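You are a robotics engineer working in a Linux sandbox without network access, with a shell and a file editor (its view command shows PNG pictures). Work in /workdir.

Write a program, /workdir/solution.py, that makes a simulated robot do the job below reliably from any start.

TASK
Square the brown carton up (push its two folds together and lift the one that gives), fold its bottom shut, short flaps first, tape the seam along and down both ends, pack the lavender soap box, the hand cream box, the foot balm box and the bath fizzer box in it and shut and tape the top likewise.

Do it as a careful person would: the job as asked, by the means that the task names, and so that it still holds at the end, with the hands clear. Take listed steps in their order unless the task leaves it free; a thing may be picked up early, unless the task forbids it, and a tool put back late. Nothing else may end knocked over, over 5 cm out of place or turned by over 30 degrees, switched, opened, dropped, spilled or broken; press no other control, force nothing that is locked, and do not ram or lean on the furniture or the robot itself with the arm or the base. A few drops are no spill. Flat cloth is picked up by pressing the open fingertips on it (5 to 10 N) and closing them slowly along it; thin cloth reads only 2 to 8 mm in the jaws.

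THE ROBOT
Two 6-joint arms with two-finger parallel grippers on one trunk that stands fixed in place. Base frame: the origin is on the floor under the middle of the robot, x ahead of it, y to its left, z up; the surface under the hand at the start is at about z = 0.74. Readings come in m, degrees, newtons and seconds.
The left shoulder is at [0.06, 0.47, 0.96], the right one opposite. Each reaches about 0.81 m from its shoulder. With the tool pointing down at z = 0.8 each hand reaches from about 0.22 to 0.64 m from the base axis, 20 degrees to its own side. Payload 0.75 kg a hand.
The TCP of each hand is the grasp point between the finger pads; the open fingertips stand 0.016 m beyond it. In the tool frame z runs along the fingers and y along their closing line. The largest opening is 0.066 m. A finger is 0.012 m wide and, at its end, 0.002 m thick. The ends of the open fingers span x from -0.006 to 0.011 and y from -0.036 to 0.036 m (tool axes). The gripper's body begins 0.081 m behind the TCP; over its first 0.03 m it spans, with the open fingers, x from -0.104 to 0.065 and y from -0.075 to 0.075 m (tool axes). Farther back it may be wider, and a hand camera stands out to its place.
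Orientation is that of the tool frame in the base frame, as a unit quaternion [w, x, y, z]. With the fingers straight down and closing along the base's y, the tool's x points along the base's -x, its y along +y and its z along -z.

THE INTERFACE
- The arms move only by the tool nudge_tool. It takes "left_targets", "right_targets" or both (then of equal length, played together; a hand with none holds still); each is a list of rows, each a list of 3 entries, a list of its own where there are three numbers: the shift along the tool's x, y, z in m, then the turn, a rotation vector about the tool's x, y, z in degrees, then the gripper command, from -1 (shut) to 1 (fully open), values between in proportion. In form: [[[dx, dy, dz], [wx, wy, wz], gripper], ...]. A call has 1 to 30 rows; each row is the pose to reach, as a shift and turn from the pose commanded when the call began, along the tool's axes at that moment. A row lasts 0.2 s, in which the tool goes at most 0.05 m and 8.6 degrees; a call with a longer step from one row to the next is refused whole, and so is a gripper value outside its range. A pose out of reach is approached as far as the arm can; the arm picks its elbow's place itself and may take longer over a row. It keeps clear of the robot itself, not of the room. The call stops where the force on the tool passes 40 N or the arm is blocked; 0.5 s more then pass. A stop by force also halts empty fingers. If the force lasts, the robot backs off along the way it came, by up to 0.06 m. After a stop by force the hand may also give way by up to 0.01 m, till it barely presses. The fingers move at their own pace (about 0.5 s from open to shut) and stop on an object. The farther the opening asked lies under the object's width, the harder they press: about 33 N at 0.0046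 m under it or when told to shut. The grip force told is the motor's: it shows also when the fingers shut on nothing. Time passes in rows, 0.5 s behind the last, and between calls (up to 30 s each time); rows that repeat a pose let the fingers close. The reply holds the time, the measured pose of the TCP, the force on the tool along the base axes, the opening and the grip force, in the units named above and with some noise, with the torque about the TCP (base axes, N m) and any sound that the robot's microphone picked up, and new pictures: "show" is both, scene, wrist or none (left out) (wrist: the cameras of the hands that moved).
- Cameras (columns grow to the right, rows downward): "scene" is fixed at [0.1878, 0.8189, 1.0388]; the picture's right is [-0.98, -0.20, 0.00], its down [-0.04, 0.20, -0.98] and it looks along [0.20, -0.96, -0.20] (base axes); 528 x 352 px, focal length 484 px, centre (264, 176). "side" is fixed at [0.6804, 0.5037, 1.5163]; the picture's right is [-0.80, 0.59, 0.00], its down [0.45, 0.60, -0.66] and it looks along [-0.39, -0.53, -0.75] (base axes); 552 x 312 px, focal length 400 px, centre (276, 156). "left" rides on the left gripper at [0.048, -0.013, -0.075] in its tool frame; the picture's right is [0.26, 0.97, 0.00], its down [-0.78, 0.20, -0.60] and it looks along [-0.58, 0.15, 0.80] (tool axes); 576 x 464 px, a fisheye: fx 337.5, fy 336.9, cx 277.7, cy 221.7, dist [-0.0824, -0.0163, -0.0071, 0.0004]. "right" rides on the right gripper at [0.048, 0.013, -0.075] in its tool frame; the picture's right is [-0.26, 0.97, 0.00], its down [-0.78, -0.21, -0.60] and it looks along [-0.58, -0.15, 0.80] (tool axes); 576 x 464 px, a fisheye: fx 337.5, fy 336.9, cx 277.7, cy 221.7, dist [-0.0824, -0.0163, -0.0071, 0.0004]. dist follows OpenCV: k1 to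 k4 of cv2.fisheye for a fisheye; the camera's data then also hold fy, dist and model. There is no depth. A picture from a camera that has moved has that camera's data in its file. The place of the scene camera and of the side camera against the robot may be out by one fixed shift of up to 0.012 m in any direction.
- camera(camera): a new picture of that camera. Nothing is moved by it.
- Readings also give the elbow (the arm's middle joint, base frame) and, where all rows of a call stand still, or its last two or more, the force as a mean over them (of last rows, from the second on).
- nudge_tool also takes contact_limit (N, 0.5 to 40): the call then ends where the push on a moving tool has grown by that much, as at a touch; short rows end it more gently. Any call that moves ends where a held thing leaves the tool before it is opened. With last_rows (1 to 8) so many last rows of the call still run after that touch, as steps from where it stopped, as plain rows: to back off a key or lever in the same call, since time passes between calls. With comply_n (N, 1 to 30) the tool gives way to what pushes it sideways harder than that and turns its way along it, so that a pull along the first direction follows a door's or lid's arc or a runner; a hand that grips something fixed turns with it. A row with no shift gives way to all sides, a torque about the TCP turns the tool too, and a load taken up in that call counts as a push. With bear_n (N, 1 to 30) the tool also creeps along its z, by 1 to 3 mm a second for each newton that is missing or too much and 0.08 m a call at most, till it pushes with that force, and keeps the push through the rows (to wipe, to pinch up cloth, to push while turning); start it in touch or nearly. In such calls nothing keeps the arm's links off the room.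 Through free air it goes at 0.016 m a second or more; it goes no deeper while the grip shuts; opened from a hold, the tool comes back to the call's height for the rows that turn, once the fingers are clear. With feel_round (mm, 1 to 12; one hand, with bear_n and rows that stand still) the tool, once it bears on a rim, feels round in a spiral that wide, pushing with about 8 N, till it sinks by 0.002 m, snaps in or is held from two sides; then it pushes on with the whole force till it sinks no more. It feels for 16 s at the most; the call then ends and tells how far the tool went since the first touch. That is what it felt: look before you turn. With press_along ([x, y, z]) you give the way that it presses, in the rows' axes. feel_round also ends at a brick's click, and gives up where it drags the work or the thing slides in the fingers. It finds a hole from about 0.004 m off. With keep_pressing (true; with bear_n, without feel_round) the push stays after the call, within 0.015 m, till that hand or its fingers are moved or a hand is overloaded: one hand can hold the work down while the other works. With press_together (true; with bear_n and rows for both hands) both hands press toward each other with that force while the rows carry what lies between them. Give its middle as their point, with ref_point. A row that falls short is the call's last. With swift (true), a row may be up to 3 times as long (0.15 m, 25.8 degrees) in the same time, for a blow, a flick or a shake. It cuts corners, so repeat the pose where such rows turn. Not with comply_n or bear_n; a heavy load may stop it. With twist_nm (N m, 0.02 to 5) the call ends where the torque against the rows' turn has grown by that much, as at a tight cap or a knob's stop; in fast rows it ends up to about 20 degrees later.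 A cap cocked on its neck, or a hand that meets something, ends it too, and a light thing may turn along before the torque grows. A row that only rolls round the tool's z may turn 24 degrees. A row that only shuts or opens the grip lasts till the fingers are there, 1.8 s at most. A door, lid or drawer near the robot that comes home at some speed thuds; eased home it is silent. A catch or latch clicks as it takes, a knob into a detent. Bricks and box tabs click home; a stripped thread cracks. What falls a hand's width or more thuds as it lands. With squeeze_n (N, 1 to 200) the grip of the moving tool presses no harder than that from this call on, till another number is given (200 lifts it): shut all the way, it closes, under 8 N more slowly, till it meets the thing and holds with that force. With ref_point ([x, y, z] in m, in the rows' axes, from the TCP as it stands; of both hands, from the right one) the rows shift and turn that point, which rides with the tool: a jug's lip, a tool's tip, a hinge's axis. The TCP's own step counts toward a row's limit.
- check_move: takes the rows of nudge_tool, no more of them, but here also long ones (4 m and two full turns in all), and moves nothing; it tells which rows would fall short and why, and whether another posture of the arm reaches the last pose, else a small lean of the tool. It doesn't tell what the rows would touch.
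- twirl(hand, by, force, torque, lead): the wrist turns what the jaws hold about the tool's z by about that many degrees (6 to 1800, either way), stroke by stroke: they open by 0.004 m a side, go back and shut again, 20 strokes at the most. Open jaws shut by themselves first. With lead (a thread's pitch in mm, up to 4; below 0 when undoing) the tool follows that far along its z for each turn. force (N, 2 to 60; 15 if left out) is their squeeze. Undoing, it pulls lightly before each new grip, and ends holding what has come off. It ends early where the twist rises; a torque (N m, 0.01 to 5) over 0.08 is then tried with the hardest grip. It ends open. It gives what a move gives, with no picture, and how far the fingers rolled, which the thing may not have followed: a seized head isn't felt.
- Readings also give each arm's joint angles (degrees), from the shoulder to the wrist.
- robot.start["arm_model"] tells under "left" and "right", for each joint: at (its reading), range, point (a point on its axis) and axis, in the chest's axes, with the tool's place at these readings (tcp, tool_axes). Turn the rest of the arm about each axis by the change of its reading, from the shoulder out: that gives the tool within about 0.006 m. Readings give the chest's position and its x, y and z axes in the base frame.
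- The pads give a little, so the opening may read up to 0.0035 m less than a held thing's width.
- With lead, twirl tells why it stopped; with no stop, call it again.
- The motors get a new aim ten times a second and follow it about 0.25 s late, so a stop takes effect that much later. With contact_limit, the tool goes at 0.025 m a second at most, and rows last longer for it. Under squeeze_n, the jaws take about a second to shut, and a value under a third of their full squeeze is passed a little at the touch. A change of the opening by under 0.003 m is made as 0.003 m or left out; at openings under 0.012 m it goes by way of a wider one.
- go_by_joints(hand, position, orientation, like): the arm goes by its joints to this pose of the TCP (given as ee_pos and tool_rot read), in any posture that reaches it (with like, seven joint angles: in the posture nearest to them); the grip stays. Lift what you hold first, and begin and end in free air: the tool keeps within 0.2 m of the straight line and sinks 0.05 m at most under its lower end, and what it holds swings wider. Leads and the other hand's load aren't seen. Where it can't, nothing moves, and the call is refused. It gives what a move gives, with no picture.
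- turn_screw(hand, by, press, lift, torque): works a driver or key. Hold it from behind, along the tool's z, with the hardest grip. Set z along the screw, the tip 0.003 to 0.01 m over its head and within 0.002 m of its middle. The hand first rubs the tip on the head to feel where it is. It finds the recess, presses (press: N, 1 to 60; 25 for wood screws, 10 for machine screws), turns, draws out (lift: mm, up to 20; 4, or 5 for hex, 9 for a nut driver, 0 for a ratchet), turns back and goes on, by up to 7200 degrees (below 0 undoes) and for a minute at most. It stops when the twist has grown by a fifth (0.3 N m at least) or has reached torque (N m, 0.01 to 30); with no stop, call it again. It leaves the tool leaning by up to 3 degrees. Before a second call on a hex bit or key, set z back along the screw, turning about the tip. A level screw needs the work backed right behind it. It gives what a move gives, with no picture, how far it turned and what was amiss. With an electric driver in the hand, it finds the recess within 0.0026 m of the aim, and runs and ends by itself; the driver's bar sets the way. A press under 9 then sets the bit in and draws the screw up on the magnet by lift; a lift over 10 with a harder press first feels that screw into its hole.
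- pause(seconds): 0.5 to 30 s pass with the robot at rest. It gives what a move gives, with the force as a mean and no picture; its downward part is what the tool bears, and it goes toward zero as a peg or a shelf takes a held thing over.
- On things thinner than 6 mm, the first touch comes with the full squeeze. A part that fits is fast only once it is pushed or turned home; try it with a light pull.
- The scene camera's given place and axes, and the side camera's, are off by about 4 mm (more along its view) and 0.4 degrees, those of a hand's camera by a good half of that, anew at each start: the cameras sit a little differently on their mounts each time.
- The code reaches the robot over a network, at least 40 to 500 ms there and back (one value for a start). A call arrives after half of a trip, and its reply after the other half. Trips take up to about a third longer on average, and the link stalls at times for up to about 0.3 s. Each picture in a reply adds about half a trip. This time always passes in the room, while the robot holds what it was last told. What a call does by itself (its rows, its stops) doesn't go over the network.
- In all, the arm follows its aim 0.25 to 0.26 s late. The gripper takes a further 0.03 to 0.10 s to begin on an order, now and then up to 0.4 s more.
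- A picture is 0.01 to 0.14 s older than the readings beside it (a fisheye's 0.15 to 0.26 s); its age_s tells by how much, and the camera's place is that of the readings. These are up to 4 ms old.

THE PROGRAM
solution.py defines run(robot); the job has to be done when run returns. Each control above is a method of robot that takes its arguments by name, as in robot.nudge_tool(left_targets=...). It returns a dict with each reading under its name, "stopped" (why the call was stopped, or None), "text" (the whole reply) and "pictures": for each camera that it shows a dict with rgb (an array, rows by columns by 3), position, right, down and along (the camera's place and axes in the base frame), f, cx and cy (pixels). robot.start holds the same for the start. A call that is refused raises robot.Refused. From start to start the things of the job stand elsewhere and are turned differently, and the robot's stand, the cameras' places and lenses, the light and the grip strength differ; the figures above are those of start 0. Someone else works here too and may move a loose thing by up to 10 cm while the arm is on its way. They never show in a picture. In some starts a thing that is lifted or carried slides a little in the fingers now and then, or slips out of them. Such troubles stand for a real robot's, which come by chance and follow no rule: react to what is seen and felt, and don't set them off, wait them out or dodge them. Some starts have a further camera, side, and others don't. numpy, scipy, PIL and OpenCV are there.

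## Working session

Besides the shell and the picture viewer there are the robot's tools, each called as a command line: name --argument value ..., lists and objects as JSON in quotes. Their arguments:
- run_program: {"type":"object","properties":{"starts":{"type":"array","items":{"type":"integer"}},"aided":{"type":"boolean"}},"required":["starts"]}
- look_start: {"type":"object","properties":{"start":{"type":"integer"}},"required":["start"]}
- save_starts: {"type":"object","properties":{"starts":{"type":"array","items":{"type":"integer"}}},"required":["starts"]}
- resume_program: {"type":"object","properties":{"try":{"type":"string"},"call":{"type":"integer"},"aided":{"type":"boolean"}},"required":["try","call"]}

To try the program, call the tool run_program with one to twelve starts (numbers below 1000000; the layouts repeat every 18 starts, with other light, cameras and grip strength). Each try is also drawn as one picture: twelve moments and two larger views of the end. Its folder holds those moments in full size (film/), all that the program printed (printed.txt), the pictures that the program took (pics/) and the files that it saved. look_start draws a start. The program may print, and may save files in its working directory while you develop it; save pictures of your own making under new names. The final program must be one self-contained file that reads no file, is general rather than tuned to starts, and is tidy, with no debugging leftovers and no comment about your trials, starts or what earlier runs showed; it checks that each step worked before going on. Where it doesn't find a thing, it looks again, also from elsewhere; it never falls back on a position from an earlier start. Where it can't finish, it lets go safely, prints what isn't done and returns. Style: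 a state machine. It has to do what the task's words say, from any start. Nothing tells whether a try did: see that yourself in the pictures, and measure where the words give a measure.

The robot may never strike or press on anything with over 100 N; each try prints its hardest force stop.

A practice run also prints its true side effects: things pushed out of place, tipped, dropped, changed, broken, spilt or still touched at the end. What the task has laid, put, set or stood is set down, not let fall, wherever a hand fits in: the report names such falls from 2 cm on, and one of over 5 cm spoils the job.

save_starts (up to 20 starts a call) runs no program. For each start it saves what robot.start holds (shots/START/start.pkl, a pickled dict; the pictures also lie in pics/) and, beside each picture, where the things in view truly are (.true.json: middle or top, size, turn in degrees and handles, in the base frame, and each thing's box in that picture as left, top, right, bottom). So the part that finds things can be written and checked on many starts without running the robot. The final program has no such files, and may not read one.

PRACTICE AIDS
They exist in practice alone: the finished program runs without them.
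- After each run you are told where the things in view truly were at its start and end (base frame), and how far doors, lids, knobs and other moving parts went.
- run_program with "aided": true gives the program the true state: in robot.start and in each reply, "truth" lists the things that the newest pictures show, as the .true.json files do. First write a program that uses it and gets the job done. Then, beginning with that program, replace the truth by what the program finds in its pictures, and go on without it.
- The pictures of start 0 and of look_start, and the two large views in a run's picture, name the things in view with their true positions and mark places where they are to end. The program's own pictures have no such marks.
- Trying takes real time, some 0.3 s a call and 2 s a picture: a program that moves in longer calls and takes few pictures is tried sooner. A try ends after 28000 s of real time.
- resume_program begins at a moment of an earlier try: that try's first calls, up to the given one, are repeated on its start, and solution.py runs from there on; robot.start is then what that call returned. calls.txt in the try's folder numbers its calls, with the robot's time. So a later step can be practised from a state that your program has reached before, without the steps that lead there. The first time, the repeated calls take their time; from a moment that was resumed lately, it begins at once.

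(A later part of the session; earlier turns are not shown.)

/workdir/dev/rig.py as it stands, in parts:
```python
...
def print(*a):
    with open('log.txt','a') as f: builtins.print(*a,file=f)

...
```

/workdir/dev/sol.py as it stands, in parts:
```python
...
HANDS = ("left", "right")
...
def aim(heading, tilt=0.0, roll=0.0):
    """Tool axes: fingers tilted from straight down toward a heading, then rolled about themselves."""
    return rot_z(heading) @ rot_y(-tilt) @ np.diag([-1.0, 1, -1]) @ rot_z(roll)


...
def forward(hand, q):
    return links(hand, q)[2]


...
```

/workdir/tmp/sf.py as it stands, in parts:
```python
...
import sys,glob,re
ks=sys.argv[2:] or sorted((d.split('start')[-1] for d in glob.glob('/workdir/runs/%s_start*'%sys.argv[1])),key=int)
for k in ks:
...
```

```bash
cd /workdir && cat src/20_motion.py
```

```text
# ------------------------------------------------------------------ motion

ROW_TIME, ROW_SHIFT, ROW_TURN, LONGEST_ROW = 0.2, 0.04, 6.5, vec(0.049, 8.4)
FELL_SHORT = "a row fell short"
OPEN, SHUT = 0.066, 0.0
FINGERTIP = vec(0.004, 0, 0.016)
NO_LOAD = np.zeros((0, 3))
JOINT_STIFFNESS = vec(1.25, 4.0, 3.5, 0.7, 1.5, 0.5)  # N m a degree
STRETCHED_ELBOW = 14


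class Arm:
    """One arm. Poses are true ones; `errors` tells how the motors' readings differ from them."""

    def __init__(self, hand, reply):
        self.hand = hand
        self.errors = np.zeros(15)
        self.reply = reply
        self.sent, self.unsure = self.read_pose(), False
        self.opening = OPEN
        self.holds, self.load, self.source = None, NO_LOAD, None
        self.trim = np.zeros(6)
        self.drift = np.zeros(6)
        self.gains = np.ones(3)
        self.lens = View(reply["pictures"][hand], self)
        self.q = self.joints()

    def read_pose(self):
        w, x, y, z = self.reply[self.hand + "_tool_rot"]
        return Pose(self.reply[self.hand + "_ee_pos"], Rotation.from_quat([x, y, z, w]).as_matrix())

    def read_joints(self):
        told = np.delete(self.reply[self.hand + "_joint angles"], 2) * JOINT_SIGN[self.hand]
        q = inverse(self.hand, self.read_pose(), told)
        return q if q is not None and np.abs(q - told).max() < 1 else told

    def joints(self):
        return self.read_joints() + self.errors[:6]

    def place(self, q):
        return forward(self.hand, q).shifted(self.errors[6:9])

    def solve(self, pose, near=None):
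        return inverse(self.hand, pose.shifted(-self.errors[6:9]), near)

    @property
    def pose(self):
        """Where the tool is."""
        return self.place(self.joints())

    @property
    def target(self):
        """Where the tool was last asked to be."""
        return self.place(self.q)

    @property
    def width(self):
        return self.reply[self.hand + "_width"]

    @property
    def force(self):
        return np.array(self.reply[self.hand + "_ft_force"])

    def has_grip(self):
        """Whether there is still something between the fingers."""
        return self.width > 0.012

    def miss(self, touch):
        """From where a touch should be to where that point of the tool is."""
        return self.pose @ touch.point - touch.at

    def slopes(self, q, point):
        """How a point of the tool moves with each joint, in m a radian."""
        return np.array([self.place(q + e) @ point - self.place(q) @ point for e in 0.01 * np.eye(6)]) / np.radians(0.01)

    def give(self, q, force, point):
        """How far the soft joints have to be overdriven to push with this force at a point of the tool."""
        return self.slopes(q, point) @ force / JOINT_STIFFNESS

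    def stiffness(self, point):
        """The force it takes to displace a point of the tool, in N a metre."""
        slopes = self.slopes(self.q, point)
        return np.linalg.inv(slopes.T @ (np.radians(1 / JOINT_STIFFNESS)[:, None] * slopes))

    def pushing(self, pose):
        """The pose to ask for so that the tool pushes as a touch demands."""
        q = self.solve(pose, self.q) if isinstance(pose, Touch) else None
        return pose if q is None else self.place(q + self.give(q, pose.force, pose.point))

    def lag(self, q):
        """How far the joints are expected to rest from their command, by weight and friction."""
        shoulder, elbow = gravity_load(self.hand, q)
        sag = vec(0, 0.14 * shoulder - 0.5, 0.1 * elbow - 0.3, 0.1, 0.1, 0)
        friction = vec(0.08, 0.2 + 0.08 * abs(shoulder), 0.28, 0.25, 0.2, 0.2)
        return sag - friction * self.drift

    def turn(self, change):
        """Note which way the joints go. A trim outlasts neither a reversal nor a long way."""
        drift = np.clip(self.drift + change / 0.3, -1, 1)
        self.trim, self.drift = self.trim * np.exp(-0.7 * np.abs(drift - self.drift) - np.abs(change).max() / 30), drift

    def command(self, q):
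        """The pose to send so that the joints come to q. It steps over a straight wrist, on which a row would stall."""
        self.turn(q - self.q)
        self.q = q
        sent = q - self.errors[:6] - self.lag(q) + self.trim
        sent[4] = np.copysign(max(abs(sent[4]), 1.5), sent[4])
        return forward(self.hand, sent)

    def astray(self):
        """Whether the tool is farther from its command than soft joints can explain."""
        distance, angle = self.read_pose().gap(self.sent)
        return distance > 0.07 or angle > 14

    def halted(self, sent):
        """Take over the pose at which a call was stopped. A stop also lets an idle arm go slack."""
        self.sent, self.unsure = sent, True
        q = inverse(self.hand, self.sent, self.read_joints())
        q = (self.read_joints() if q is None else q) + self.errors[:6] - self.trim
        self.q = q + self.lag(q)


class Rig:
    """The two arms and their cameras."""

    def __init__(self, robot):
        self.robot = robot
        self.arms = {hand: Arm(hand, robot.start) for hand in HANDS}
        self.left, self.right = self.arms["left"], self.arms["right"]
        self.heard = ""

    def call(self, name, **arguments):
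        reply = getattr(self.robot, name)(**arguments)
        for arm in self.arms.values():
            if arm.hand + "_ee_pos" in reply:
                arm.reply = reply
        self.heard += " ".join(re.findall(r"heard:( .*)", reply["text"]))
        return reply

    def wait(self, seconds=0.5):
        self.call("pause", seconds=seconds)

    def look(self, hand):
        """A picture from a hand's camera, taken when the hand has come to rest."""
        self.wait()
        return View(self.call("camera", camera=hand)["pictures"][hand], self.arms[hand])

    def play(self, tracks, **options):
        """Run rows of (joints, opening) for one or both hands. Returns why it stopped, or None."""
        arms = [self.arms[hand] for hand in tracks]
        poses, openings = [[arm.sent for arm in arms]], [None]
        for row in zip(*tracks.values()):
            last, new = poses[-1], [arm.command(q) for arm, (q, _) in zip(arms, row)]
            count = int(np.max([np.array(a.gap(b)) / LONGEST_ROW for a, b in zip(last, new)])) + 1
            poses += [[a.toward(b, (i + 1) / count) for a, b in zip(last, new)] for i in range(count)]
            openings += [[opening for _, opening in row]] * count
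        first, leeway = 0, 0.02
        while first < len(poses) - 1:
            paths, rows = list(zip(*poses[first:first + 29])), {}
            for arm, path, widths in zip(arms, paths, zip(*openings[first + 1:first + 29])):
                steps = [path[0].inv() @ pose for pose in path[1:]]
                rows[arm.hand + "_targets"] = [[s.p.tolist(), to_rotvec(s.R).tolist(), float(np.clip(2 * w / OPEN - 1, -1, 1))]
                                               for s, w in zip(steps, widths)]
                arm.opening = widths[-1]
            reply = self.call("nudge_tool", **rows, **options)
            stopped, short = reply["stopped"], re.search(r"\(row (\d+):.*? short by ([\d.]+) m and ([\d.]+)", reply["text"])
            count = int(short.group(1)) if short else len(paths[0]) - 1
            first += count
            leeway -= max(float(short.group(2)), 0.004 * float(short.group(3)), 0.004) if short else 0
            for arm, path in zip(arms, paths):
                arm.sent = self.stopped_at(arm, path, reply["text"]) if stopped else path[count]
                if arm.astray():
                    arm.sent, leeway = arm.read_pose(), -1
                arm.unsure |= bool(short) or "bear_n" in options
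            if stopped or leeway < 0:
                for arm in self.arms.values() if stopped else arms:
                    arm.halted(arm.sent if arm in arms else arm.read_pose())
                return stopped or FELL_SHORT
        return None

    @staticmethod
    def stopped_at(arm, poses, text):
        """The commanded pose after a stop: the measured one, or the point on the rows' line nearest to it."""
        here = arm.read_pose()
        row = re.search(r"in row (\d+)", text)
        if "on the row's line" not in text or not row:
            return here
        poses, nearest = poses[:int(row.group(1)) + 1], []
        for a, b in zip(poses, poses[1:]):
            step = b.p - a.p
            nearest.append(a.toward(b, np.clip((here.p - a.p) @ step / (step @ step + 1e-12), 0, 1)))
        return min(nearest, key=lambda pose: np.linalg.norm(pose.p - here.p))

    def anchor(self, hand):
        """In free air: if the commanded pose is in doubt, as after a stop, command the present one outright."""
        arm = self.arms[hand]
        if not arm.unsure and np.all(np.array(arm.pose.gap(arm.target)) < (0.028, 3.5)):
            return
        q = arm.joints()
        if q[2] < STRETCHED_ELBOW:
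            q += (0, -12, 20, 0, -8, 0)
        pose, like = arm.command(q), np.insert((q - arm.errors[:6]) * JOINT_SIGN[hand], 2, 0)
        with suppress(self.robot.Refused):
            self.call("go_by_joints", hand=hand, position=pose.p.tolist(), like=like.tolist(),
                      orientation=np.roll(Rotation.from_matrix(pose.R).as_quat(), 1).tolist())
            arm.sent, arm.unsure = pose, False

    def move(self, *paths, **options):
        """Like lead, where nothing should stop the hands."""
        stopped = self.lead(*paths, **options)
        expect(not stopped, f"the hands were stopped: {stopped}")

    def lead(self, left=None, right=None, speed=0.12, turn=30.0, hold=0, opening=None, **options):
        """Straight lines through poses (one, or a list) for one or both hands, in step. Returns why they stopped, or None."""
        paths = {hand: list(map(self.arms[hand].pushing, path if isinstance(path, list) else [path]))
                 for hand, path in zip(HANDS, (left, right)) if path is not None}
        tracks = {hand: [] for hand in paths}
        last = {hand: self.arms[hand].target for hand in paths}
        for k in range(max(map(len, paths.values()))):
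            goal = {hand: path[min(k, len(path) - 1)] for hand, path in paths.items()}
            distance, angle = np.max([last[hand].gap(goal[hand]) for hand in paths], axis=0)
            count = max(1, int(np.ceil(max(distance / min(speed * ROW_TIME, ROW_SHIFT * 0.8),
                                           angle / min(turn * ROW_TIME, ROW_TURN)) - 1e-3)))
            for hand, track in tracks.items():
                arm = self.arms[hand]
                for i in range(count):
                    q = arm.solve(last[hand].toward(goal[hand], (i + 1) / count), track[-1][0] if track else arm.q)
                    if joint_margin(q - arm.errors[:6] if q is not None else None) < 0:
                        raise Trouble(f"the {hand} hand cannot reach {np.round(goal[hand].p, 3)}")
                    track.append((q, arm.opening if opening is None else opening))
            last = goal
        return self.play({hand: track + track[-1:] * hold for hand, track in tracks.items()}, **options)

    def swing(self, hand, postures):
        """Go by the joints through these postures."""
        arm, track = self.arms[hand], []
        for last, q in zip([arm.q] + postures, postures):
            fine = [arm.place(between) for between in np.linspace(last, q, 9)]
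            distance, angle = 8 * np.max([a.gap(b) for a, b in zip(fine, fine[1:])], axis=0)
            straight = np.abs(np.linspace(last[4], q[4], 50) - arm.errors[4]).min() < 4
            rows = max(distance / (ROW_SHIFT * 0.8), angle / ROW_TURN, np.abs(q - last).max() / 8, 1) * (1.5 if straight else 1)
            track += list(np.linspace(last, q, 1 + int(np.ceil(rows)))[1:])
        return self.play({hand: [(q, arm.opening) for q in track]})

    def grip(self, hand, opening, hold=4, **options):
        return self.play({hand: [(self.arms[hand].q, opening)] * hold}, **options)

    def settle(self, *hands, within=0.002):
        """In free air: trim the command till the tool rests where it was asked to."""
        for _ in range(4):
            off = [self.arms[hand] for hand in hands]
            off = [arm for arm in off if np.any(np.array(arm.pose.gap(arm.target)) > (within, 1.0))]
            if not off:
                return
            for arm in off:
                change, trim = arm.q - arm.joints(), arm.trim
                arm.turn(change * (np.abs(change) > 0.1))
                arm.trim = np.clip(trim + 0.8 * change, -2.5, 2.5)
            self.play({arm.hand: [(arm.q, arm.opening)] * 2 for arm in off})
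```

```bash
cd /workdir && cat runs/088_start20/printed.txt | cut -c1-260 | head -80; ls runs/088_start20 | head -30
```

```text
calls.txt
film
film.png
log.txt
pics
printed.txt
rec.txt
solution.py
v_084_calibrate.png
v_086_take_stock.png
v_106_clear_tray.png
v_114_align_flat.png
v_147_sight_flat.png
v_162_align_flat.png
v_192_sight_flat.png
v_204_align_flat.png
v_234_sight_flat.png
```

View /workdir/runs/088_start20/film.png

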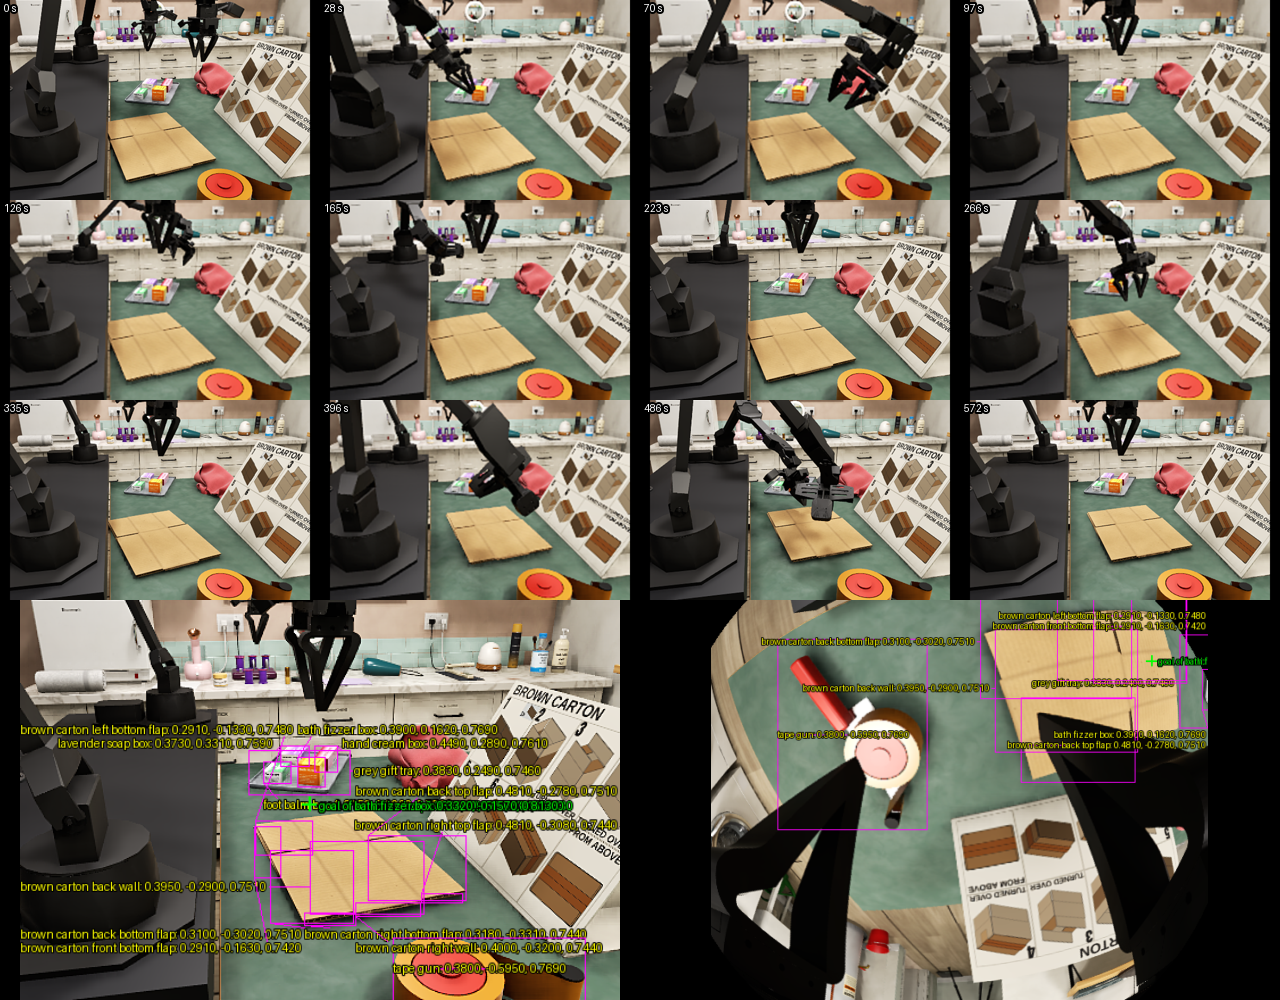

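```bash
cd /workdir && cut -c1-240 runs/088_start20/log.txt | grep -v '^ *$' | tail -45; cat tmp/rc.py
```

```text
   cpu 10.4
   flat true [ 0.293 -0.215  0.74 ] -79.0 est-true [ 1. -2.  0.] -0.6
SNAP take_stock call 85 t 177.6
>> take stock
   cpu 8.7
   flat true [ 0.293 -0.215  0.74 ] -79.0 est-true [ 1. -2.  0.] -0.6
   tray true [0.382, 0.145, 0.746] -113.0 est-true [ 4.  0. -6.]
    lavender soap box [0.372, 0.223, 0.759] -113.0 [ 3. -0.] -1
    hand cream box [0.448, 0.184, 0.761] -113.0 [ 3. -0.] 2
    foot balm box [0.314, 0.097, 0.758] -113.0 [3. 4.] 0
    bath fizzer box [0.389, 0.057, 0.769] -113.0 [4. 4.] 0
SNAP clear_tray call 87 t 187.7
>> clear tray
   cpu 5.2
   flat true [ 0.293 -0.215  0.74 ] -79.0 est-true [ 1. -2.  0.] -0.6
   tray true [0.383, 0.249, 0.746] -113.0 est-true [ 6.  1. -6.]
    lavender soap box [0.373, 0.331, 0.759] -112.0 [6. 1.] 0
    hand cream box [0.449, 0.289, 0.761] -113.0 [5. 1.] 0
    foot balm box [0.315, 0.202, 0.758] -113.0 [5. 3.] 0
    bath fizzer box [0.39, 0.162, 0.769] -113.0 [5. 3.] -1
SNAP align_flat call 107 t 224.1
>> align flat
   cpu 9.2
   flat true [ 0.31 -0.2   0.74] -77.0 est-true [57. 53.  0.] -2.6
SNAP sight_flat call 115 t 249.6
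>> sight flat
   cpu 10.2
   flat true [ 0.31 -0.2   0.74] -77.0 est-true [ 3. -1.  0.] -1.2
SNAP align_flat call 148 t 336.1
>> align flat
   cpu 9.9
   flat true [ 0.372 -0.161  0.74 ] -82.0 est-true [ 3. 21.  0.] 2.0
SNAP sight_flat call 163 t 377.4
>> sight flat
   cpu 11.5
   flat true [ 0.372 -0.161  0.74 ] -82.0 est-true [ 2. -2.  0.] -1.1
SNAP align_flat call 193 t 450.9
>> align flat
   cpu 9.4
   flat true [ 0.377 -0.151  0.74 ] -82.0 est-true [-2. 11.  0.] 2.0
SNAP sight_flat call 205 t 487.0
>> sight flat
   cpu 13.9
   flat true [ 0.377 -0.151  0.74 ] -82.0 est-true [ 1. -2.  0.] -0.7
SNAP open_flat call 235 t 572.0
"""rc.py run start a b : read TCP, command error and force per call"""
import sys; sys.path.insert(0,'/workdir/dev')
from sol import *
R=np.loadtxt('/workdir/runs/%s_start%s/rec.txt'%tuple(sys.argv[1:3])); a,b=map(int,sys.argv[3:5])
for n in range(a,b+1):
    s='%d'%n
    for r in R[R[:,0]==n]:
        h=HANDS[int(r[1])]
        if len(sys.argv)>5 and h[0] not in sys.argv[5]: continue
        P,S=forward(h,r[8:14]),forward(h,r[2:8])
        s+='  %s %s e%s F%s q5=%d'%(h[0],np.round(1e3*P.p).astype(int),np.round(1e3*(P.p-S.p)).astype(int),np.round(r[14:17]).astype(int),r[12])
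    if len(s)>5: print(re.sub(r'\s+',' ',s).replace('[ ','['))
```

```bash
cd /workdir && cut -c1-240 runs/088_start24/log.txt | grep -v '^ *$' | tail -60
```

```text
SNAP draw_back call 192 t 365.3
>> draw back
   cpu 0.0
   flat true [ 0.376 -0.064  0.74 ] -112.0 est-true [-18. -78.   0.] -7.6
SNAP look_again call 198 t 374.5
>> look again
   fit#210 [ 0.324 -0.117  0.814] yaw 157.3 skew 40.9 [ 13.   2.  -4. -24.] share 0.21 n 392 moved [41. 54.]
   fit#210 [ 0.35  -0.071  0.814] yaw 158.7 skew 5.3 [-0.  0.  0. -1.] share 0.28 n 339 moved [36. 46.]
   fit#210 [ 0.27  -0.174  0.814] yaw -114.2 skew 5.3 [14.  3. 23.  3.] share 0.32 n 338 moved [-26. -27.]
   fit#210 [ 0.324 -0.117  0.814] yaw 157.3 skew 40.9 [ 13.   2.  -4. -24.] share 0.21 n 392 moved [41. 54.]
   fit#210 [ 0.286 -0.175  0.911] yaw -111.5 skew 1.1 [ -9. -20.   0.   0.] share 0.22 n 275 moved [ 2. -4.]
   fit#216 [ 0.333 -0.121  0.814] yaw 158.3 skew 42.2 [-10.   4.   0.  -4.] share 0.34 n 464 moved [50. 50.]
   fit#216 [ 0.345 -0.126  0.814] yaw 158.2 skew -6.7 [-25.   0.   0.  -2.] share 0.32 n 372 moved [31. -9.]
   fit#216 [ 0.341 -0.121  0.814] yaw 156.9 skew 24.8 [17.  1.  0.  0.] share 0.31 n 385 moved [45. 26.]
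   fit#216 [ 0.333 -0.121  0.814] yaw 158.3 skew 42.2 [-10.   4.   0.  -4.] share 0.34 n 464 moved [50. 50.]
   fit#216 [ 0.285 -0.173  0.911] yaw -111.5 skew 3.6 [12.  2.  2. -2.] share 0.36 n 352 moved [ 2. -2.]
   fit#222 [ 0.307 -0.108  0.814] yaw -112.1 skew 90.2 [ 0. -5. -5.  0.] share 0.53 n 481 moved [24. 63.]
   fit#222 [ 0.298 -0.139  0.814] yaw -119.6 skew -11.7 [14.  0.  7. 15.] share 0.19 n 343 moved [-15. -22.]
   fit#222 [ 0.294 -0.135  0.814] yaw -113.5 skew 29.1 [ 25.  -4. -14.   0.] share 0.27 n 330 moved [-3. 12.]
   fit#222 [ 0.307 -0.108  0.814] yaw -112.1 skew 90.2 [ 0. -5. -5.  0.] share 0.53 n 481 moved [24. 63.]
   fit#222 [ 0.284 -0.175  0.911] yaw -111.4 skew 7.3 [-9. 16. -2. -9.] share 0.21 n 265 moved [ 0. -4.]
   cpu 37.9
   box#225 [ 0.346 -0.132  0.74 ] yaw -117.9 up [-0.366 -0.913 -0.18 ] rms 32.5 bbf=0 btf=0 bw=178 fbf=0 lbf=0 ltf=0 lw=2 rbf=0 rtf=0 rw=2
   est centre [ 0.354 -0.127  0.814] yaw -112.1 skew 90.2 [ 0. -5. -5.  0.]
   tray true [0.406, 0.324, 0.746] 173.0 est-true [ 4. 10. -6.]
    lavender soap box [0.478, 0.356, 0.759] 173.0 [ 4. 10.] 0
    hand cream box [0.462, 0.272, 0.761] 173.0 [6. 9.] 1
    foot balm box [0.342, 0.377, 0.758] 173.0 [3. 9.] 2
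    bath fizzer box [0.323, 0.294, 0.769] 173.0 [6. 8.] 2
SNAP straighten call 226 t 447.8
>> straighten
   TROUBLE the right hand cannot reach [ 0.299 -0.275  0.794] ['step', 'straighten', 'take_up', 'go', 'expect']
#228 t=452.3  l e[ 0.8  4.3 -6.7] 1.0° F[ 1.  -0.2  2. ] w0.0 r e[-1.9 -1.9 -5.9] 1.2° F[-1.1  0.   1. ] w66.0
>>   failed: the right hand cannot reach [ 0.299 -0.275  0.794]
   cpu 0.1
   box#231 [ 0.351 -0.124  0.749] yaw -107.3 up [-0.425 -0.901  0.084] rms 33.7 bbf=0 bw=178 fbf=0 ftf=0 lbf=0 ltf=0 lw=2 rbf=0 rw=2
   est centre [ 0.354 -0.127  0.814] yaw -112.1 skew 90.2 [ 0. -5. -5.  0.]
SNAP draw_back call 232 t 454.4
>> draw back
   cpu 0.0
   box#239 [ 0.351 -0.124  0.749] yaw -107.3 up [-0.425 -0.901  0.084] rms 33.7 bbf=0 bw=178 fbf=0 ftf=0 lbf=0 ltf=0 lw=2 rbf=0 rw=2
   est centre [ 0.354 -0.127  0.814] yaw -112.1 skew 90.2 [ 0. -5. -5.  0.]
SNAP look_again call 240 t 462.8
>> look again
   cpu 6.3
   flat true [ 0.376 -0.064  0.74 ] -112.0 est-true [-3. -2.  0.] -1.2
   tray true [0.406, 0.324, 0.746] 173.0 est-true [ 4. 10. -6.]
    lavender soap box [0.478, 0.356, 0.759] 173.0 [3. 9.] 1
    hand cream box [0.462, 0.272, 0.761] 173.0 [ 5. 10.] 1
    foot balm box [0.342, 0.377, 0.758] 173.0 [3. 8.] 1
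    bath fizzer box [0.323, 0.294, 0.769] 173.0 [5. 9.] 2
SNAP align_flat call 263 t 508.7
>> align flat
   cpu 0.6
   flat true [ 0.376 -0.053  0.74 ] -89.0 est-true [-1.  3.  0.] -1.0
SNAP sight_flat call 277 t 536.8
>> sight flat
   cpu 5.1
   flat true [ 0.376 -0.053  0.74 ] -89.0 est-true [-0.  2.  0.] -0.5
SNAP open_flat call 308 t 614.2
```

```bash
cd /workdir && python3 tmp/rc.py 088 20 107 115; echo; python3 tmp/rc.py 088 20 152 163;  echo; python3 tmp/rc.py 088 20 197 205; echo; python3 tmp/rc.py 088 24 182 192; grep -n "" runs/088_start24/log.txt | cut -c1-260 | sed -n 8,40p
```

```text
107 l [433 418 959] e[-2 1 -5] F[-4 0 -1] q5=87 r [300 -450 1063] e[-1 0 0] F[0 0 0] q5=89
108 l [433 418 959] e[-2 1 -5] F[-1 0 1] q5=87 r [300 -451 1063] e[-1 0 0] F[3 1 1] q5=89
109 l [434 418 959] e[-2 1 -5] F[-2 0 1] q5=87 r [307 -297 832] e[7 154 -231] F[2 0 2] q5=24
110 l [434 418 959] e[-2 1 -5] F[-1 1 1] q5=87 r [308 -298 775] e[5 0 -52] F[0 0 1] q5=17
111 l [434 418 959] e[-2 1 -5] F[-1 0 1] q5=87 r [307 -297 774] e[5 3 4] F[2 1 2] q5=18
112 l [434 418 959] e[-2 1 -5] F[-2 0 0] q5=87 r [384 -225 768] e[84 75 -2] F[-5 -2 3] q5=19
113 l [434 418 959] e[-2 1 -5] F[-1 1 0] q5=87 r [384 -223 835] e[2 2 68] F[0 0 -4] q5=27
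115 l [434 418 959] e[-2 1 -5] F[-1 0 0] q5=87 r [384 -223 835] e[-2 0 -9] F[0 1 -4] q5=27

152 l [305 -159 813] e[-3 6 -13] F[-4 6 2] q5=38 r [343 -377 829] e[41 71 -232] F[1 0 2] q5=35
153 l [305 -160 762] e[-2 5 -64] F[-4 9 5] q5=33 r [343 -380 771] e[-1 -2 -56] F[1 0 1] q5=26
154 l [307 -163 765] e[0 3 -5] F[-1 4 1] q5=33 r [344 -379 771] e[2 0 1] F[-2 1 -1] q5=26
155 l [306 -164 766] e[-4 6 -14] F[-1 1 0] q5=33 r [347 -378 775] e[-3 0 -2] F[0 0 -4] q5=26
156 l [308 -163 766] e[-4 8 -23] F[1 -1 -4] q5=33 r [348 -378 775] e[-6 -1 -7] F[1 0 -3] q5=26
157 l [309 -164 769] e[-6 8 -31] F[3 -8 -3] q5=33 r [348 -378 775] e[-6 -1 -7] F[0 0 -3] q5=26
158 l [373 -128 761] e[59 45 -41] F[-2 -6 8] q5=28 r [405 -320 769] e[52 57 -13] F[-6 -4 12] q5=26
159 l [376 -110 760] e[-17 -16 -17] F[0 -9 11] q5=22 r [405 -317 769] e[-2 -3 2] F[0 -2 6] q5=25
160 l [375 -102 760] e[-11 -32 -15] F[2 -10 11] q5=19 r [405 -317 769] e[2 -3 1] F[2 -1 6] q5=25
161 l [385 -119 789] e[8 -56 14] F[6 -8 -5] q5=27 r [402 -317 831] e[0 -1 59] F[0 1 -4] q5=34
163 l [385 -119 789] e[8 -15 -60] F[5 -7 -4] q5=27 r [402 -317 831] e[-5 -1 -14] F[0 0 -4] q5=34

197 l [359 -127 814] e[-5 3 -12] F[-3 5 1] q5=37 r [390 -343 827] e[87 104 -235] F[2 0 1] q5=34
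198 l [360 -126 762] e[-4 3 -64] F[-2 5 5] q5=31 r [388 -343 770] e[-2 -1 -57] F[1 0 3] q5=27
199 l [363 -129 767] e[1 1 -2] F[-3 6 0] q5=31 r [391 -344 771] e[1 0 1] F[-2 0 -2] q5=27
200 l [363 -129 767] e[-5 4 -21] F[-1 2 -1] q5=31 r [393 -343 774] e[-6 0 -5] F[0 1 -4] q5=27
201 l [367 -124 761] e[-1 10 -27] F[0 -3 10] q5=27 r [402 -319 769] e[0 23 -16] F[-8 -6 15] q5=26
202 l [365 -111 760] e[-9 -10 -13] F[0 -5 10] q5=22 r [402 -315 769] e[-4 -2 2] F[-8 -4 14] q5=26
203 l [371 -122 797] e[4 -41 25] F[5 -8 -4] q5=30 r [398 -317 836] e[-9 -4 68] F[0 0 -4] q5=35
205 l [371 -122 797] e[4 -8 -53] F[4 -7 -3] q5=30 r [398 -317 836] e[-6 -3 -9] F[0 0 -3] q5=35

182 l [371 -103 815] e[-4 5 -11] F[-3 3 2] q5=38 r [283 -300 833] e[-24 147 -226] F[1 -1 2] q5=23
183 l [371 -102 759] e[-3 6 -67] F[-3 4 5] q5=32 r [283 -304 773] e[2 0 -56] F[0 0 1] q5=18
184 l [374 -106 765] e[0 1 -3] F[3 -4 -3] q5=32 r [284 -306 775] e[3 2 4] F[2 1 -4] q5=17
185 l [374 -105 768] e[-6 9 -29] F[5 -9 -4] q5=32 r [284 -306 775] e[-2 2 -2] F[2 1 -3] q5=17
186 l [385 -46 760] e[6 67 -37] F[2 -10 13] q5=19 r [388 -230 771] e[102 78 -6] F[-3 -1 2] q5=19
187 l [380 -22 761] e[-7 -15 -11] F[4 -10 17] q5=15 r [389 -224 770] e[-1 6 0] F[-4 -1 9] q5=18
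188 l [378 -17 761] e[3 -41 -10] F[6 -13 16] q5=14 r [389 -225 770] e[3 10 -5] F[0 2 10] q5=18
189 l [378 -15 761] e[7 -46 -10] F[5 -12 16] q5=14 r [389 -228 770] e[4 17 -7] F[4 8 9] q5=18
192 l [382 -18 762] e[-1 1 0] F[3 -4 0] q5=14 r [393 -230 770] e[0 0 0] F[4 1 1] q5=19
8:>> take stock
9:   cpu 9.4
10:   flat true [ 0.361 -0.14   0.74 ] -118.0 est-true [-4. -1.  0.] -1.5
11:   tray true [0.393, 0.242, 0.746] 172.0 est-true [ 5. 11. -6.]
12:    lavender soap box [0.466, 0.273, 0.759] 172.0 [ 6. 10.] 1
13:    hand cream box [0.449, 0.189, 0.761] 172.0 [ 5. 12.] 0
14:    foot balm box [0.33, 0.296, 0.758] 172.0 [4. 9.] 1
15:    bath fizzer box [0.311, 0.213, 0.769] 172.0 [ 6. 10.] 3
16:SNAP clear_tray call 95 t 202.5
17:>> clear tray
18:   TROUBLE the lavender soap box does not show ['step', 'clear_tray', 'find_tray_and_boxes', 'find_boxes', 'expect']
19:#140 t=270.0  l e[-1.5  0.7 -7.4] 1.2° F[-4.1  0.7 -0.6] w66.0 r e[-1.8  1.4 -2.7] 1.2° F[-0.1  0.6 -0.4] w66.0
20:>>   failed: the lavender soap box does not show
21:   cpu 3.8
22:   flat true [ 0.361 -0.14   0.74 ] -118.0 est-true [-4. -1.  0.] -1.5
23:   tray true [0.406, 0.324, 0.746] 173.0 est-true [ 3. 11. -6.]
24:    lavender soap box [0.478, 0.356, 0.759] 173.0 [-4. 15.] 0
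25:    hand cream box [0.462, 0.272, 0.761] 173.0 [-6. 16.] -1
26:    foot balm box [0.342, 0.377, 0.758] 173.0 [-6. 16.] 0
27:    bath fizzer box [0.323, 0.294, 0.769] 173.0 [-4. 16.] 2
28:SNAP draw_back call 142 t 271.9
29:>> draw back
30:   cpu 0.0
31:   flat true [ 0.361 -0.14   0.74 ] -118.0 est-true [-4. -1.  0.] -1.5
32:SNAP look_again call 148 t 278.7
33:>> look again
34:   cpu 7.4
35:   flat true [ 0.361 -0.14   0.74 ] -118.0 est-true [-3. -2.  0.] -1.6
36:   tray true [0.406, 0.324, 0.746] 173.0 est-true [ 4. 10. -6.]
37:    lavender soap box [0.478, 0.356, 0.759] 173.0 [ 4. 10.] 0
38:    hand cream box [0.462, 0.272, 0.761] 173.0 [6. 9.] 1
39:    foot balm box [0.342, 0.377, 0.758] 173.0 [3. 9.] 2
40:    bath fizzer box [0.323, 0.294, 0.769] 173.0 [6. 8.] 2
```

```bash
cd /workdir && grep -n "def aim" -A12 src/10_geometry.py; grep -n "def dragging" -A12 src/61_touches.py; grep -n "def slide_way" -A16 src/*.py; for d in runs/079_* runs/083_* runs/088_*; do echo -n "$d: "; awk '/>> align flat/{f=1} f&&/flat true/{printf "%s | ", $0; f=0}' $d/log.txt | sed 's/  */ /g; s/flat true//g'; echo; done
```

```text
124:def aim(heading, tilt=0.0, roll=0.0):
125-    """Tool axes: fingers tilted from straight down toward a heading, then rolled about themselves."""
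126-    return rot_z(heading) @ rot_y(-tilt) @ np.diag([-1.0, 1, -1]) @ rot_z(roll)
127-
128-
129-def placed(point, R, at):
130-    """The tool pose that brings a point of the tool to a place."""
131-    return Pose(np.array(at, float) - R @ np.array(point, float), R)
132-
133-
134-# -------------------------------------------------------------- kinematics
135-
136-SHOULDER = {"left": vec(0.06, 0.47, 0.96), "right": vec(0.06, -0.47, 0.96)}
24:def dragging(way, point, R):
25-    """A shut hand comes down on a point of a thing and takes it along a way."""
26-    spots = [place @ point for place in way]
27-    return ([Touch(Pose(), FINGERTIP, R, spots[0] + (0, 0, height)) for height in (0.065, 0.008, 0)]
28-            + [Touch(Pose(), FINGERTIP, R, b, 4 * unit(b - a + 1e-9)) for a, b in zip(spots, spots[1:])])
29-
30-
31-# Squaring, in the flat carton's frame. `near` is where the left hand has found the near fold.
32-
33-def backstop(flat, x, z, push=0, press=0):
34-    """The left fingertips behind the near fold."""
35-    return Touch(flat, (0.004, -0.002, 0.016), aim(0, 41, -90), (x, 0, z), (push, 0, -press))
36-
src/25_space.py:155:def slide_way(start, goal, room):
src/25_space.py-156-    """Places through which a thing can be slid from start to goal with room all round; None if there are none."""
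src/25_space.py-157-    least = min(0.012, room(start) - 0.004, room(goal) - 0.004)
src/25_space.py-158-    for spread in np.linspace(0, 0.07, 150):
src/25_space.py-159-        stops = [start, moved(start.toward(goal, RANDOM.uniform(0, 1) ** 2), *RANDOM.normal(0, spread, 2), 0), goal]
src/25_space.py-160-        way = [a.toward(b, t) for a, b in zip(stops, stops[1:]) for t in np.linspace(0, 1, 6)[1:]]
src/25_space.py-161-        if all(room(place) > least for place in way):
src/25_space.py-162-            return way
src/25_space.py-163-    return None
runs/079_start1:   [ 0.446 -0.039 0.74 ] -105.0 est-true [ 3. -10. 0.] -0.9 | 
runs/079_start10:   [ 0.378 -0.049 0.74 ] -90.0 est-true [-3. -1. 0.] 0.0 | 
runs/079_start11:   [ 0.457 -0.098 0.74 ] -145.0 est-true [-7. 1. 0.] 1.2 |  [ 0.394 -0.057 0.74 ] -93.0 est-true [-4. -8. 0.] 3.0 | 
runs/079_start2:   [ 0.361 -0.09 0.74 ] -79.0 est-true [-6. -1. 0.] -1.1 | 
runs/079_start3:   [ 0.385 -0.097 0.74 ] -92.0 est-true [-10. 2. 0.] 2.0 | 
runs/079_start4:   [ 0.396 -0.037 0.74 ] -90.0 est-true [-6. 2. 0.] 0.0 | 
runs/079_start6:   [ 0.358 -0.045 0.74 ] -89.0 est-true [ 2. -5. 0.] -1.0 | 
runs/079_start7:   [ 0.389 -0.047 0.74 ] -98.0 est-true [ 1. -3. 0.] -2.0 | 
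runs/079_start8:   [ 0.48 -0.09 0.74] -72.0 est-true [-6. -2. 0.] 0.2 | 
runs/079_start9:   [ 0.409 -0.111 0.74 ] -101.0 est-true [-36. 2. 0.] 22.6 | 
runs/083_start12:   [ 0.439 -0.115 0.74 ] -71.0 est-true [ 1. -2. 0.] 0.2 | 
runs/083_start13:   [ 0.426 -0.068 0.74 ] -105.0 est-true [-6. -1. 0.] -1.2 | 
runs/083_start14:   [ 0.392 -0.191 0.74 ] -107.0 est-true [-2. -1. 0.] -0.3 |  [ 0.397 -0.188 0.74 ] -107.0 est-true [-3. -1. 0.] 0.4 |  [ 0.398 -0.186 0.74 ] -107.0 est-true [-3. -2. 0.] 0.1 |  [ 0.399 -0.186 0.74 ] -107.0 est-true [-4. -2. 0.] 0.2 |  [ 0.399 -0.185 0.74 ] -107.0 est-true [-4. -3. 0.] 0.3 |  [ 0.399 -0.185 0.74 ] -107.0 est-true [-4. -3. 0.] 0.4 |  [ 0.399 -0.185 0.74 ] -107.0 est-true [-4. -3. 0.] 0.4 |  [ 0.399 -0.184 0.74 ] -107.0 est-true [-4. -4. 0.] 0.5 |  [ 0.399 -0.184 0.74 ] -107.0 est-true [-4. -4. 0.] 0.5 |  [ 0.399 -0.185 0.74 ] -107.0 est-true [-4. -3. 0.] 0.5 |  [ 0.398 -0.185 0.74 ] -107.0 est-true [-3. -3. 0.] 0.4 |  [ 0.397 -0.184 0.74 ] -106.0 est-true [-2. -4. 0.] -0.7 |  [ 0.398 -0.184 0.74 ] -106.0 est-true [-4. -3. 0.] -0.4 | 
runs/083_start15:   [0.378 0.001 0.74 ] -79.0 est-true [-3. 9. 0.] -1.0 | 
runs/083_start16:   [ 0.378 -0.169 0.74 ] -87.0 est-true [ 0. -4. 0.] -0.6 | 
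runs/083_start17:   [ 0.433 -0.079 0.74 ] -119.0 est-true [-10. 5. 0.] 1.2 |  [ 0.391 -0.047 0.74 ] -90.0 est-true [-1. -3. 0.] 0.0 | 
runs/083_start18:   [ 0.383 -0.064 0.74 ] -76.0 est-true [-8. -1. 0.] -4.0 | 
runs/083_start22:   [ 0.38 -0.052 0.74 ] -89.0 est-true [-5. 2. 0.] -1.0 | 
runs/083_start23:   [ 0.411 -0.125 0.74 ] -112.0 est-true [-7. 2. 0.] -2.2 |  [ 0.423 -0.104 0.74 ] -100.0 est-true [-3. -6. 0.] 0.0 | 
runs/083_start24:   [ 0.359 -0.119 0.74 ] -110.0 est-true [ -2. -22. 0.] -9.5 |  [ 0.349 -0.121 0.74 ] -108.0 est-true [-4. -5. 0.] -2.4 |  [ 0.35 -0.12 0.74] -107.0 est-true [-3. 1. 0.] -1.9 | 
runs/083_start25:   [ 0.388 -0.048 0.74 ] -98.0 est-true [ 2. -2. 0.] -2.0 | 
runs/083_start27:   [ 0.39 -0.094 0.74 ] -84.0 est-true [-13. -0. 0.] 5.1 | 
runs/088_start20:   [ 0.31 -0.2 0.74] -77.0 est-true [57. 53. 0.] -2.6 |  [ 0.372 -0.161 0.74 ] -82.0 est-true [ 3. 21. 0.] 2.0 |  [ 0.377 -0.151 0.74 ] -82.0 est-true [-2. 11. 0.] 2.0 | 
runs/088_start24:   [ 0.376 -0.065 0.74 ] -112.0 est-true [-18. -77. 0.] -7.6 |  [ 0.376 -0.053 0.74 ] -89.0 est-true [-1. 3. 0.] -1.0 | 
```

```bash
cd /workdir && cat > tmp/dr.py <<'E'
import sys,glob,re; sys.path.insert(0,'/workdir/dev')
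from sol import *
for d in sorted(sum((glob.glob('/workdir/runs/%s_start*'%r) for r in sys.argv[1:]),[])):
    try: L=open(d+'/log.txt').read(); R=np.loadtxt(d+'/rec.txt')
    except Exception: continue
    for m in list(re.finditer(r'SNAP align_flat call (\d+).*?flat true (.*?)\n.*?SNAP \w+ call (\d+)',L,re.S))[:3]:
        a,b=int(m.group(1)),int(m.group(3)); s=d[-11:]+' '+re.sub(r' +',' ',m.group(2).split('est-true')[1])
        for h in (0,1):
            r=R[(R[:,0]>a)&(R[:,0]<=b)&(R[:,1]==h)]
            low=[x for x in r if forward(HANDS[h],x[8:14]).p[2]<.79]
            if not low: continue
            x=low[-1]; P=forward(HANDS[h],x[8:14]); z=P.R[:,2]
            tilt=np.degrees(np.arccos(-z[2])); hd=np.degrees(np.arctan2(z[1],z[0])); roll=np.degrees(np.arctan2(*(aim(hd,tilt).T@P.R)[[1,0],0]))
            s+=' | %s hd%d t%d r%d F%s z%d'%(HANDS[h][0],hd,tilt,roll,np.round(x[14:17]).astype(int),1e3*P.p[2])
        print(re.sub(r' +',' ',s))
E
python3 tmp/dr.py 079 083 088
```

```text
/079_start1 [ 3. -10. 0.] -0.9
079_start10 [-3. -1. 0.] 0.0 | l hd-34 t34 r-169 F[ 3 -9 8] z763 | r hd70 t25 r-178 F[-2 -8 19] z767
079_start11 [-7. 1. 0.] 1.2 | r hd69 t25 r-175 F[ 7 -1 7] z769
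079_start11 [-4. -8. 0.] 3.0 | l hd-39 t34 r176 F[ 3 -5 9] z766 | r hd88 t26 r-177 F[-9 -1 18] z769
/079_start2 [-6. -1. 0.] -1.1 | r hd89 t25 r-178 F[-6 -9 20] z767
/079_start3 [-10. 2. 0.] 2.0 | l hd-42 t34 r174 F[ 5 -5 6] z764 | r hd63 t24 r174 F[7 0 8] z765
/079_start4 [-6. 2. 0.] 0.0 | l hd-87 t34 r92 F[ 6 -6 7] z764 | r hd74 t24 r91 F[ 5 -4 9] z765
/079_start6 [ 2. -5. 0.] -1.0 | l hd-35 t32 r-179 F[ 1 -8 7] z762 | r hd68 t26 r-172 F[-7 -5 16] z768
/079_start7 [ 1. -3. 0.] -2.0 | l hd-72 t33 r177 F[ 3 -8 7] z763 | r hd74 t24 r91 F[-2 -9 16] z765
/079_start8 [-6. -2. 0.] 0.2 | r hd71 t22 r174 F[-1 -7 16] z762
/079_start9 [-36. 2. 0.] 22.6 | r hd69 t22 r171 F[ -6 -10 22] z762
083_start12 [ 1. -2. 0.] 0.2
083_start13 [-6. -1. 0.] -1.2 | r hd72 t26 r-176 F[-2 -9 16] z771
083_start14 [-2. -1. 0.] -0.3 | r hd68 t26 r-179 F[-10 -6 22] z768
083_start14 [-3. -1. 0.] 0.4 | r hd68 t25 r-179 F[-11 -8 20] z768
083_start14 [-3. -2. 0.] 0.1 | r hd68 t25 r-179 F[-3 -6 14] z769
083_start15 [-3. 9. 0.] -1.0 | l hd-70 t23 r179 F[ 4 -6 7] z763 | r hd65 t25 r83 F[-2 -9 16] z766
083_start16 [ 0. -4. 0.] -0.6
083_start17 [-10. 5. 0.] 1.2 | r hd69 t24 r178 F[-3 -9 18] z766
083_start17 [-1. -3. 0.] 0.0 | l hd-72 t32 r-173 F[ 7 -5 9] z758 | r hd73 t24 r90 F[-4 -3 14] z765
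083_start18 [-8. -1. 0.] -4.0 | l hd-68 t26 r-88 F[-4 2 11] z767 | r hd68 t26 r-176 F[8 5 7] z769
083_start22 [-5. 2. 0.] -1.0 | l hd-37 t34 r-177 F[ 4 -6 8] z764 | r hd75 t24 r92 F[ 7 -2 6] z765
083_start23 [-7. 2. 0.] -2.2 | r hd69 t26 r-172 F[-1 -8 19] z769
083_start23 [-3. -6. 0.] 0.0 | l hd-68 t34 r-177 F[ 1 -7 9] z765 | r hd69 t26 r-172 F[-11 -3 20] z770
083_start24 [ -2. -22. 0.] -9.5 | l hd-74 t32 r-97 F[-3 6 2] z767 | r hd67 t26 r-174 F[3 2 2] z767
083_start24 [-4. -5. 0.] -2.4 | l hd-75 t22 r81 F[-3 6 2] z767 | r hd68 t25 r-174 F[-1 1 1] z767
083_start24 [-3. 1. 0.] -1.9 | l hd-77 t22 r80 F[-1 4 2] z764 | r hd66 t26 r-175 F[0 0 0] z767
083_start25 [ 2. -2. 0.] -2.0 | l hd-72 t34 r178 F[ 4 -8 10] z763 | r hd74 t24 r90 F[-3 -9 16] z765
083_start27 [-13. -0. 0.] 5.1 | r hd69 t21 r170 F[-4 -9 18] z762
088_start20 [57. 53. 0.] -2.6 | r hd69 t25 r-179 F[-5 -2 3] z767
088_start20 [ 3. 21. 0.] 2.0 | l hd-68 t37 r-89 F[ 5 -7 -4] z788 | r hd69 t26 r-179 F[ 2 -1 6] z769
088_start20 [-2. 11. 0.] 2.0 | l hd-69 t36 r90 F[ 0 -5 10] z760 | r hd71 t25 r-177 F[-8 -4 14] z769
088_start24 [-18. -77. 0.] -7.6 | l hd-72 t39 r-96 F[ 3 -4 0] z761 | r hd65 t30 r94 F[4 1 1] z770
088_start24 [-1. 3. 0.] -1.0 | l hd-74 t24 r171 F[ 2 -4 9] z761 | r hd85 t26 r-176 F[-2 -2 8] z772
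```

```bash
cd /workdir && grep -n "def slide(" -A34 tmp/solution_087.py; grep -n "def dragging" -A7 tmp/solution_087.py; grep -n "SNAP align_flat\|SNAP sight_flat" runs/083_start24/log.txt | head -4; grep -n "class Touch" -A22 src/*.py
```

```text
1863:    def slide(self, way, grips, force, *without):
1864-        """Press on a thing and take it along a way. grips: for each hand, points on the thing and tool axes to choose from.
1865-
1866-        Returns False, with nothing moved, if a hand cannot follow the way."""
1867-        paths = {hand: easiest((dragging(way, point, R, force) for point, R in choices),
1868-                               lambda path: self.ease([(hand, hand_points(SHUT), path)], *without))
1869-                 for hand, choices in grips.items()}
1870-        if not all(paths.values()):
1871-            return False
1872-        for hand, path in paths.items():
1873-            self.go(hand, path, SHUT)
1874-        self.move(**{hand: path[1] for hand, path in paths.items()}, speed=0.06)
1875-        self.settle(*paths)
1876-        self.move(**{hand: path[2] for hand, path in paths.items()}, speed=0.025, hold=1)
1877-        paths = {hand: [touch.amended(force=self.arms[hand].overload()) for touch in path[2:]] for hand, path in paths.items()}
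1878-        self.move(**paths, speed=0.06, turn=20, hold=1)
1879-        leads = {hand: np.zeros(3) for hand in paths}
1880-        for _ in range(3):
1881-            misses = {hand: self.arms[hand].miss(path[-1]) * (1, 1, 0) for hand, path in paths.items()}
1882-            if max(map(np.linalg.norm, misses.values())) < 0.008:
1883-                break
1884-            leads = {hand: np.clip(leads[hand] - misses[hand], -0.03, 0.03) for hand in paths}
1885-            if self.lead(**{hand: path[-1].amended(leads[hand]) for hand, path in paths.items()}, speed=0.04, hold=1):
1886-                break
1887-        self.rise(*paths, height=0.07)
1888-        return True
1889-
1890-    def slide_tray(self, goal):
1891-        """Slide the tray, with what is on it, by a fingertip near its middle."""
1892-        own = ("tray", *self.boxes)
1893-        way = slide_way(self.tray, goal, lambda place: self.clearance(place @ block_points(*TRAY_BLOCK), *own))
1894-        expect(way, "there is no way to slide the tray")
1895-        boxes = [Block(place, *box_block(BOXES[name])) for name, place in self.boxes.items()]
1896-        spots = sorted(product(np.arange(-0.07, 0.071, 0.005), np.arange(-0.04, 0.041, 0.005), [TRAY_FLOOR]), key=np.linalg.norm)
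1897-        spots = [spot for spot in spots if self.table.depth([self.tray @ spot, goal @ spot]) > 0.025]
1186:def dragging(way, point, R, force):
1187-    """A shut hand comes down on a point of a thing, presses on it and takes it along a way."""
1188-    spots = [place @ point for place in way]
1189-    pulls = [vec(0, 0, -force) + 0.35 * force * unit(b - a + 1e-9) for a, b in zip(spots, spots[1:])]
1190-    return ([Touch(Pose(), FINGERTIP, R, spots[0] + (0, 0, 0.065)), Touch(Pose(), FINGERTIP, R, spots[0] + (0, 0, 0.008)),
1191-             Touch(Pose(), FINGERTIP, R, spots[0], (0, 0, -force))]
1192-            + [Touch(Pose(), FINGERTIP, R, spot, pull) for spot, pull in zip(spots[1:], pulls)])
1193-
25:SNAP align_flat call 125 t 248.5
94:SNAP align_flat call 354 t 701.8
163:SNAP align_flat call 584 t 1168.5
src/10_geometry.py:99:class Touch(Pose):
src/10_geometry.py-100-    """The tool pose that brings a point of the tool to a place in a frame, where it is to push with a force."""
src/10_geometry.py-101-
src/10_geometry.py-102-    def __init__(self, frame, point, R, at, force=(0, 0, 0)):
src/10_geometry.py-103-        pose = frame @ placed(point, R, at)
src/10_geometry.py-104-        super().__init__(pose.p, pose.R)
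src/10_geometry.py-105-        self.point, self.at, self.force = np.array(point, float), frame @ at, frame.R @ force
src/10_geometry.py-106-
src/10_geometry.py-107-    def amended(self, shift):
src/10_geometry.py-108-        return Touch(Pose(), self.point, self.R, self.at + shift, self.force)
src/10_geometry.py-109-
src/10_geometry.py-110-
src/10_geometry.py-111-def on_table(x, y, yaw):
src/10_geometry.py-112-    return Pose((x, y, TABLE), rot_z(yaw))
src/10_geometry.py-113-
src/10_geometry.py-114-
src/10_geometry.py-115-def moved(place, x, y, yaw):
src/10_geometry.py-116-    """A place shifted over the table and turned about itself."""
src/10_geometry.py-117-    return Pose(place.p + (x, y, 0), rot_z(yaw) @ place.R)
src/10_geometry.py-118-
src/10_geometry.py-119-
src/10_geometry.py-120-def bearing(v):
src/10_geometry.py-121-    return np.degrees(np.arctan2(v[1], v[0]))
```

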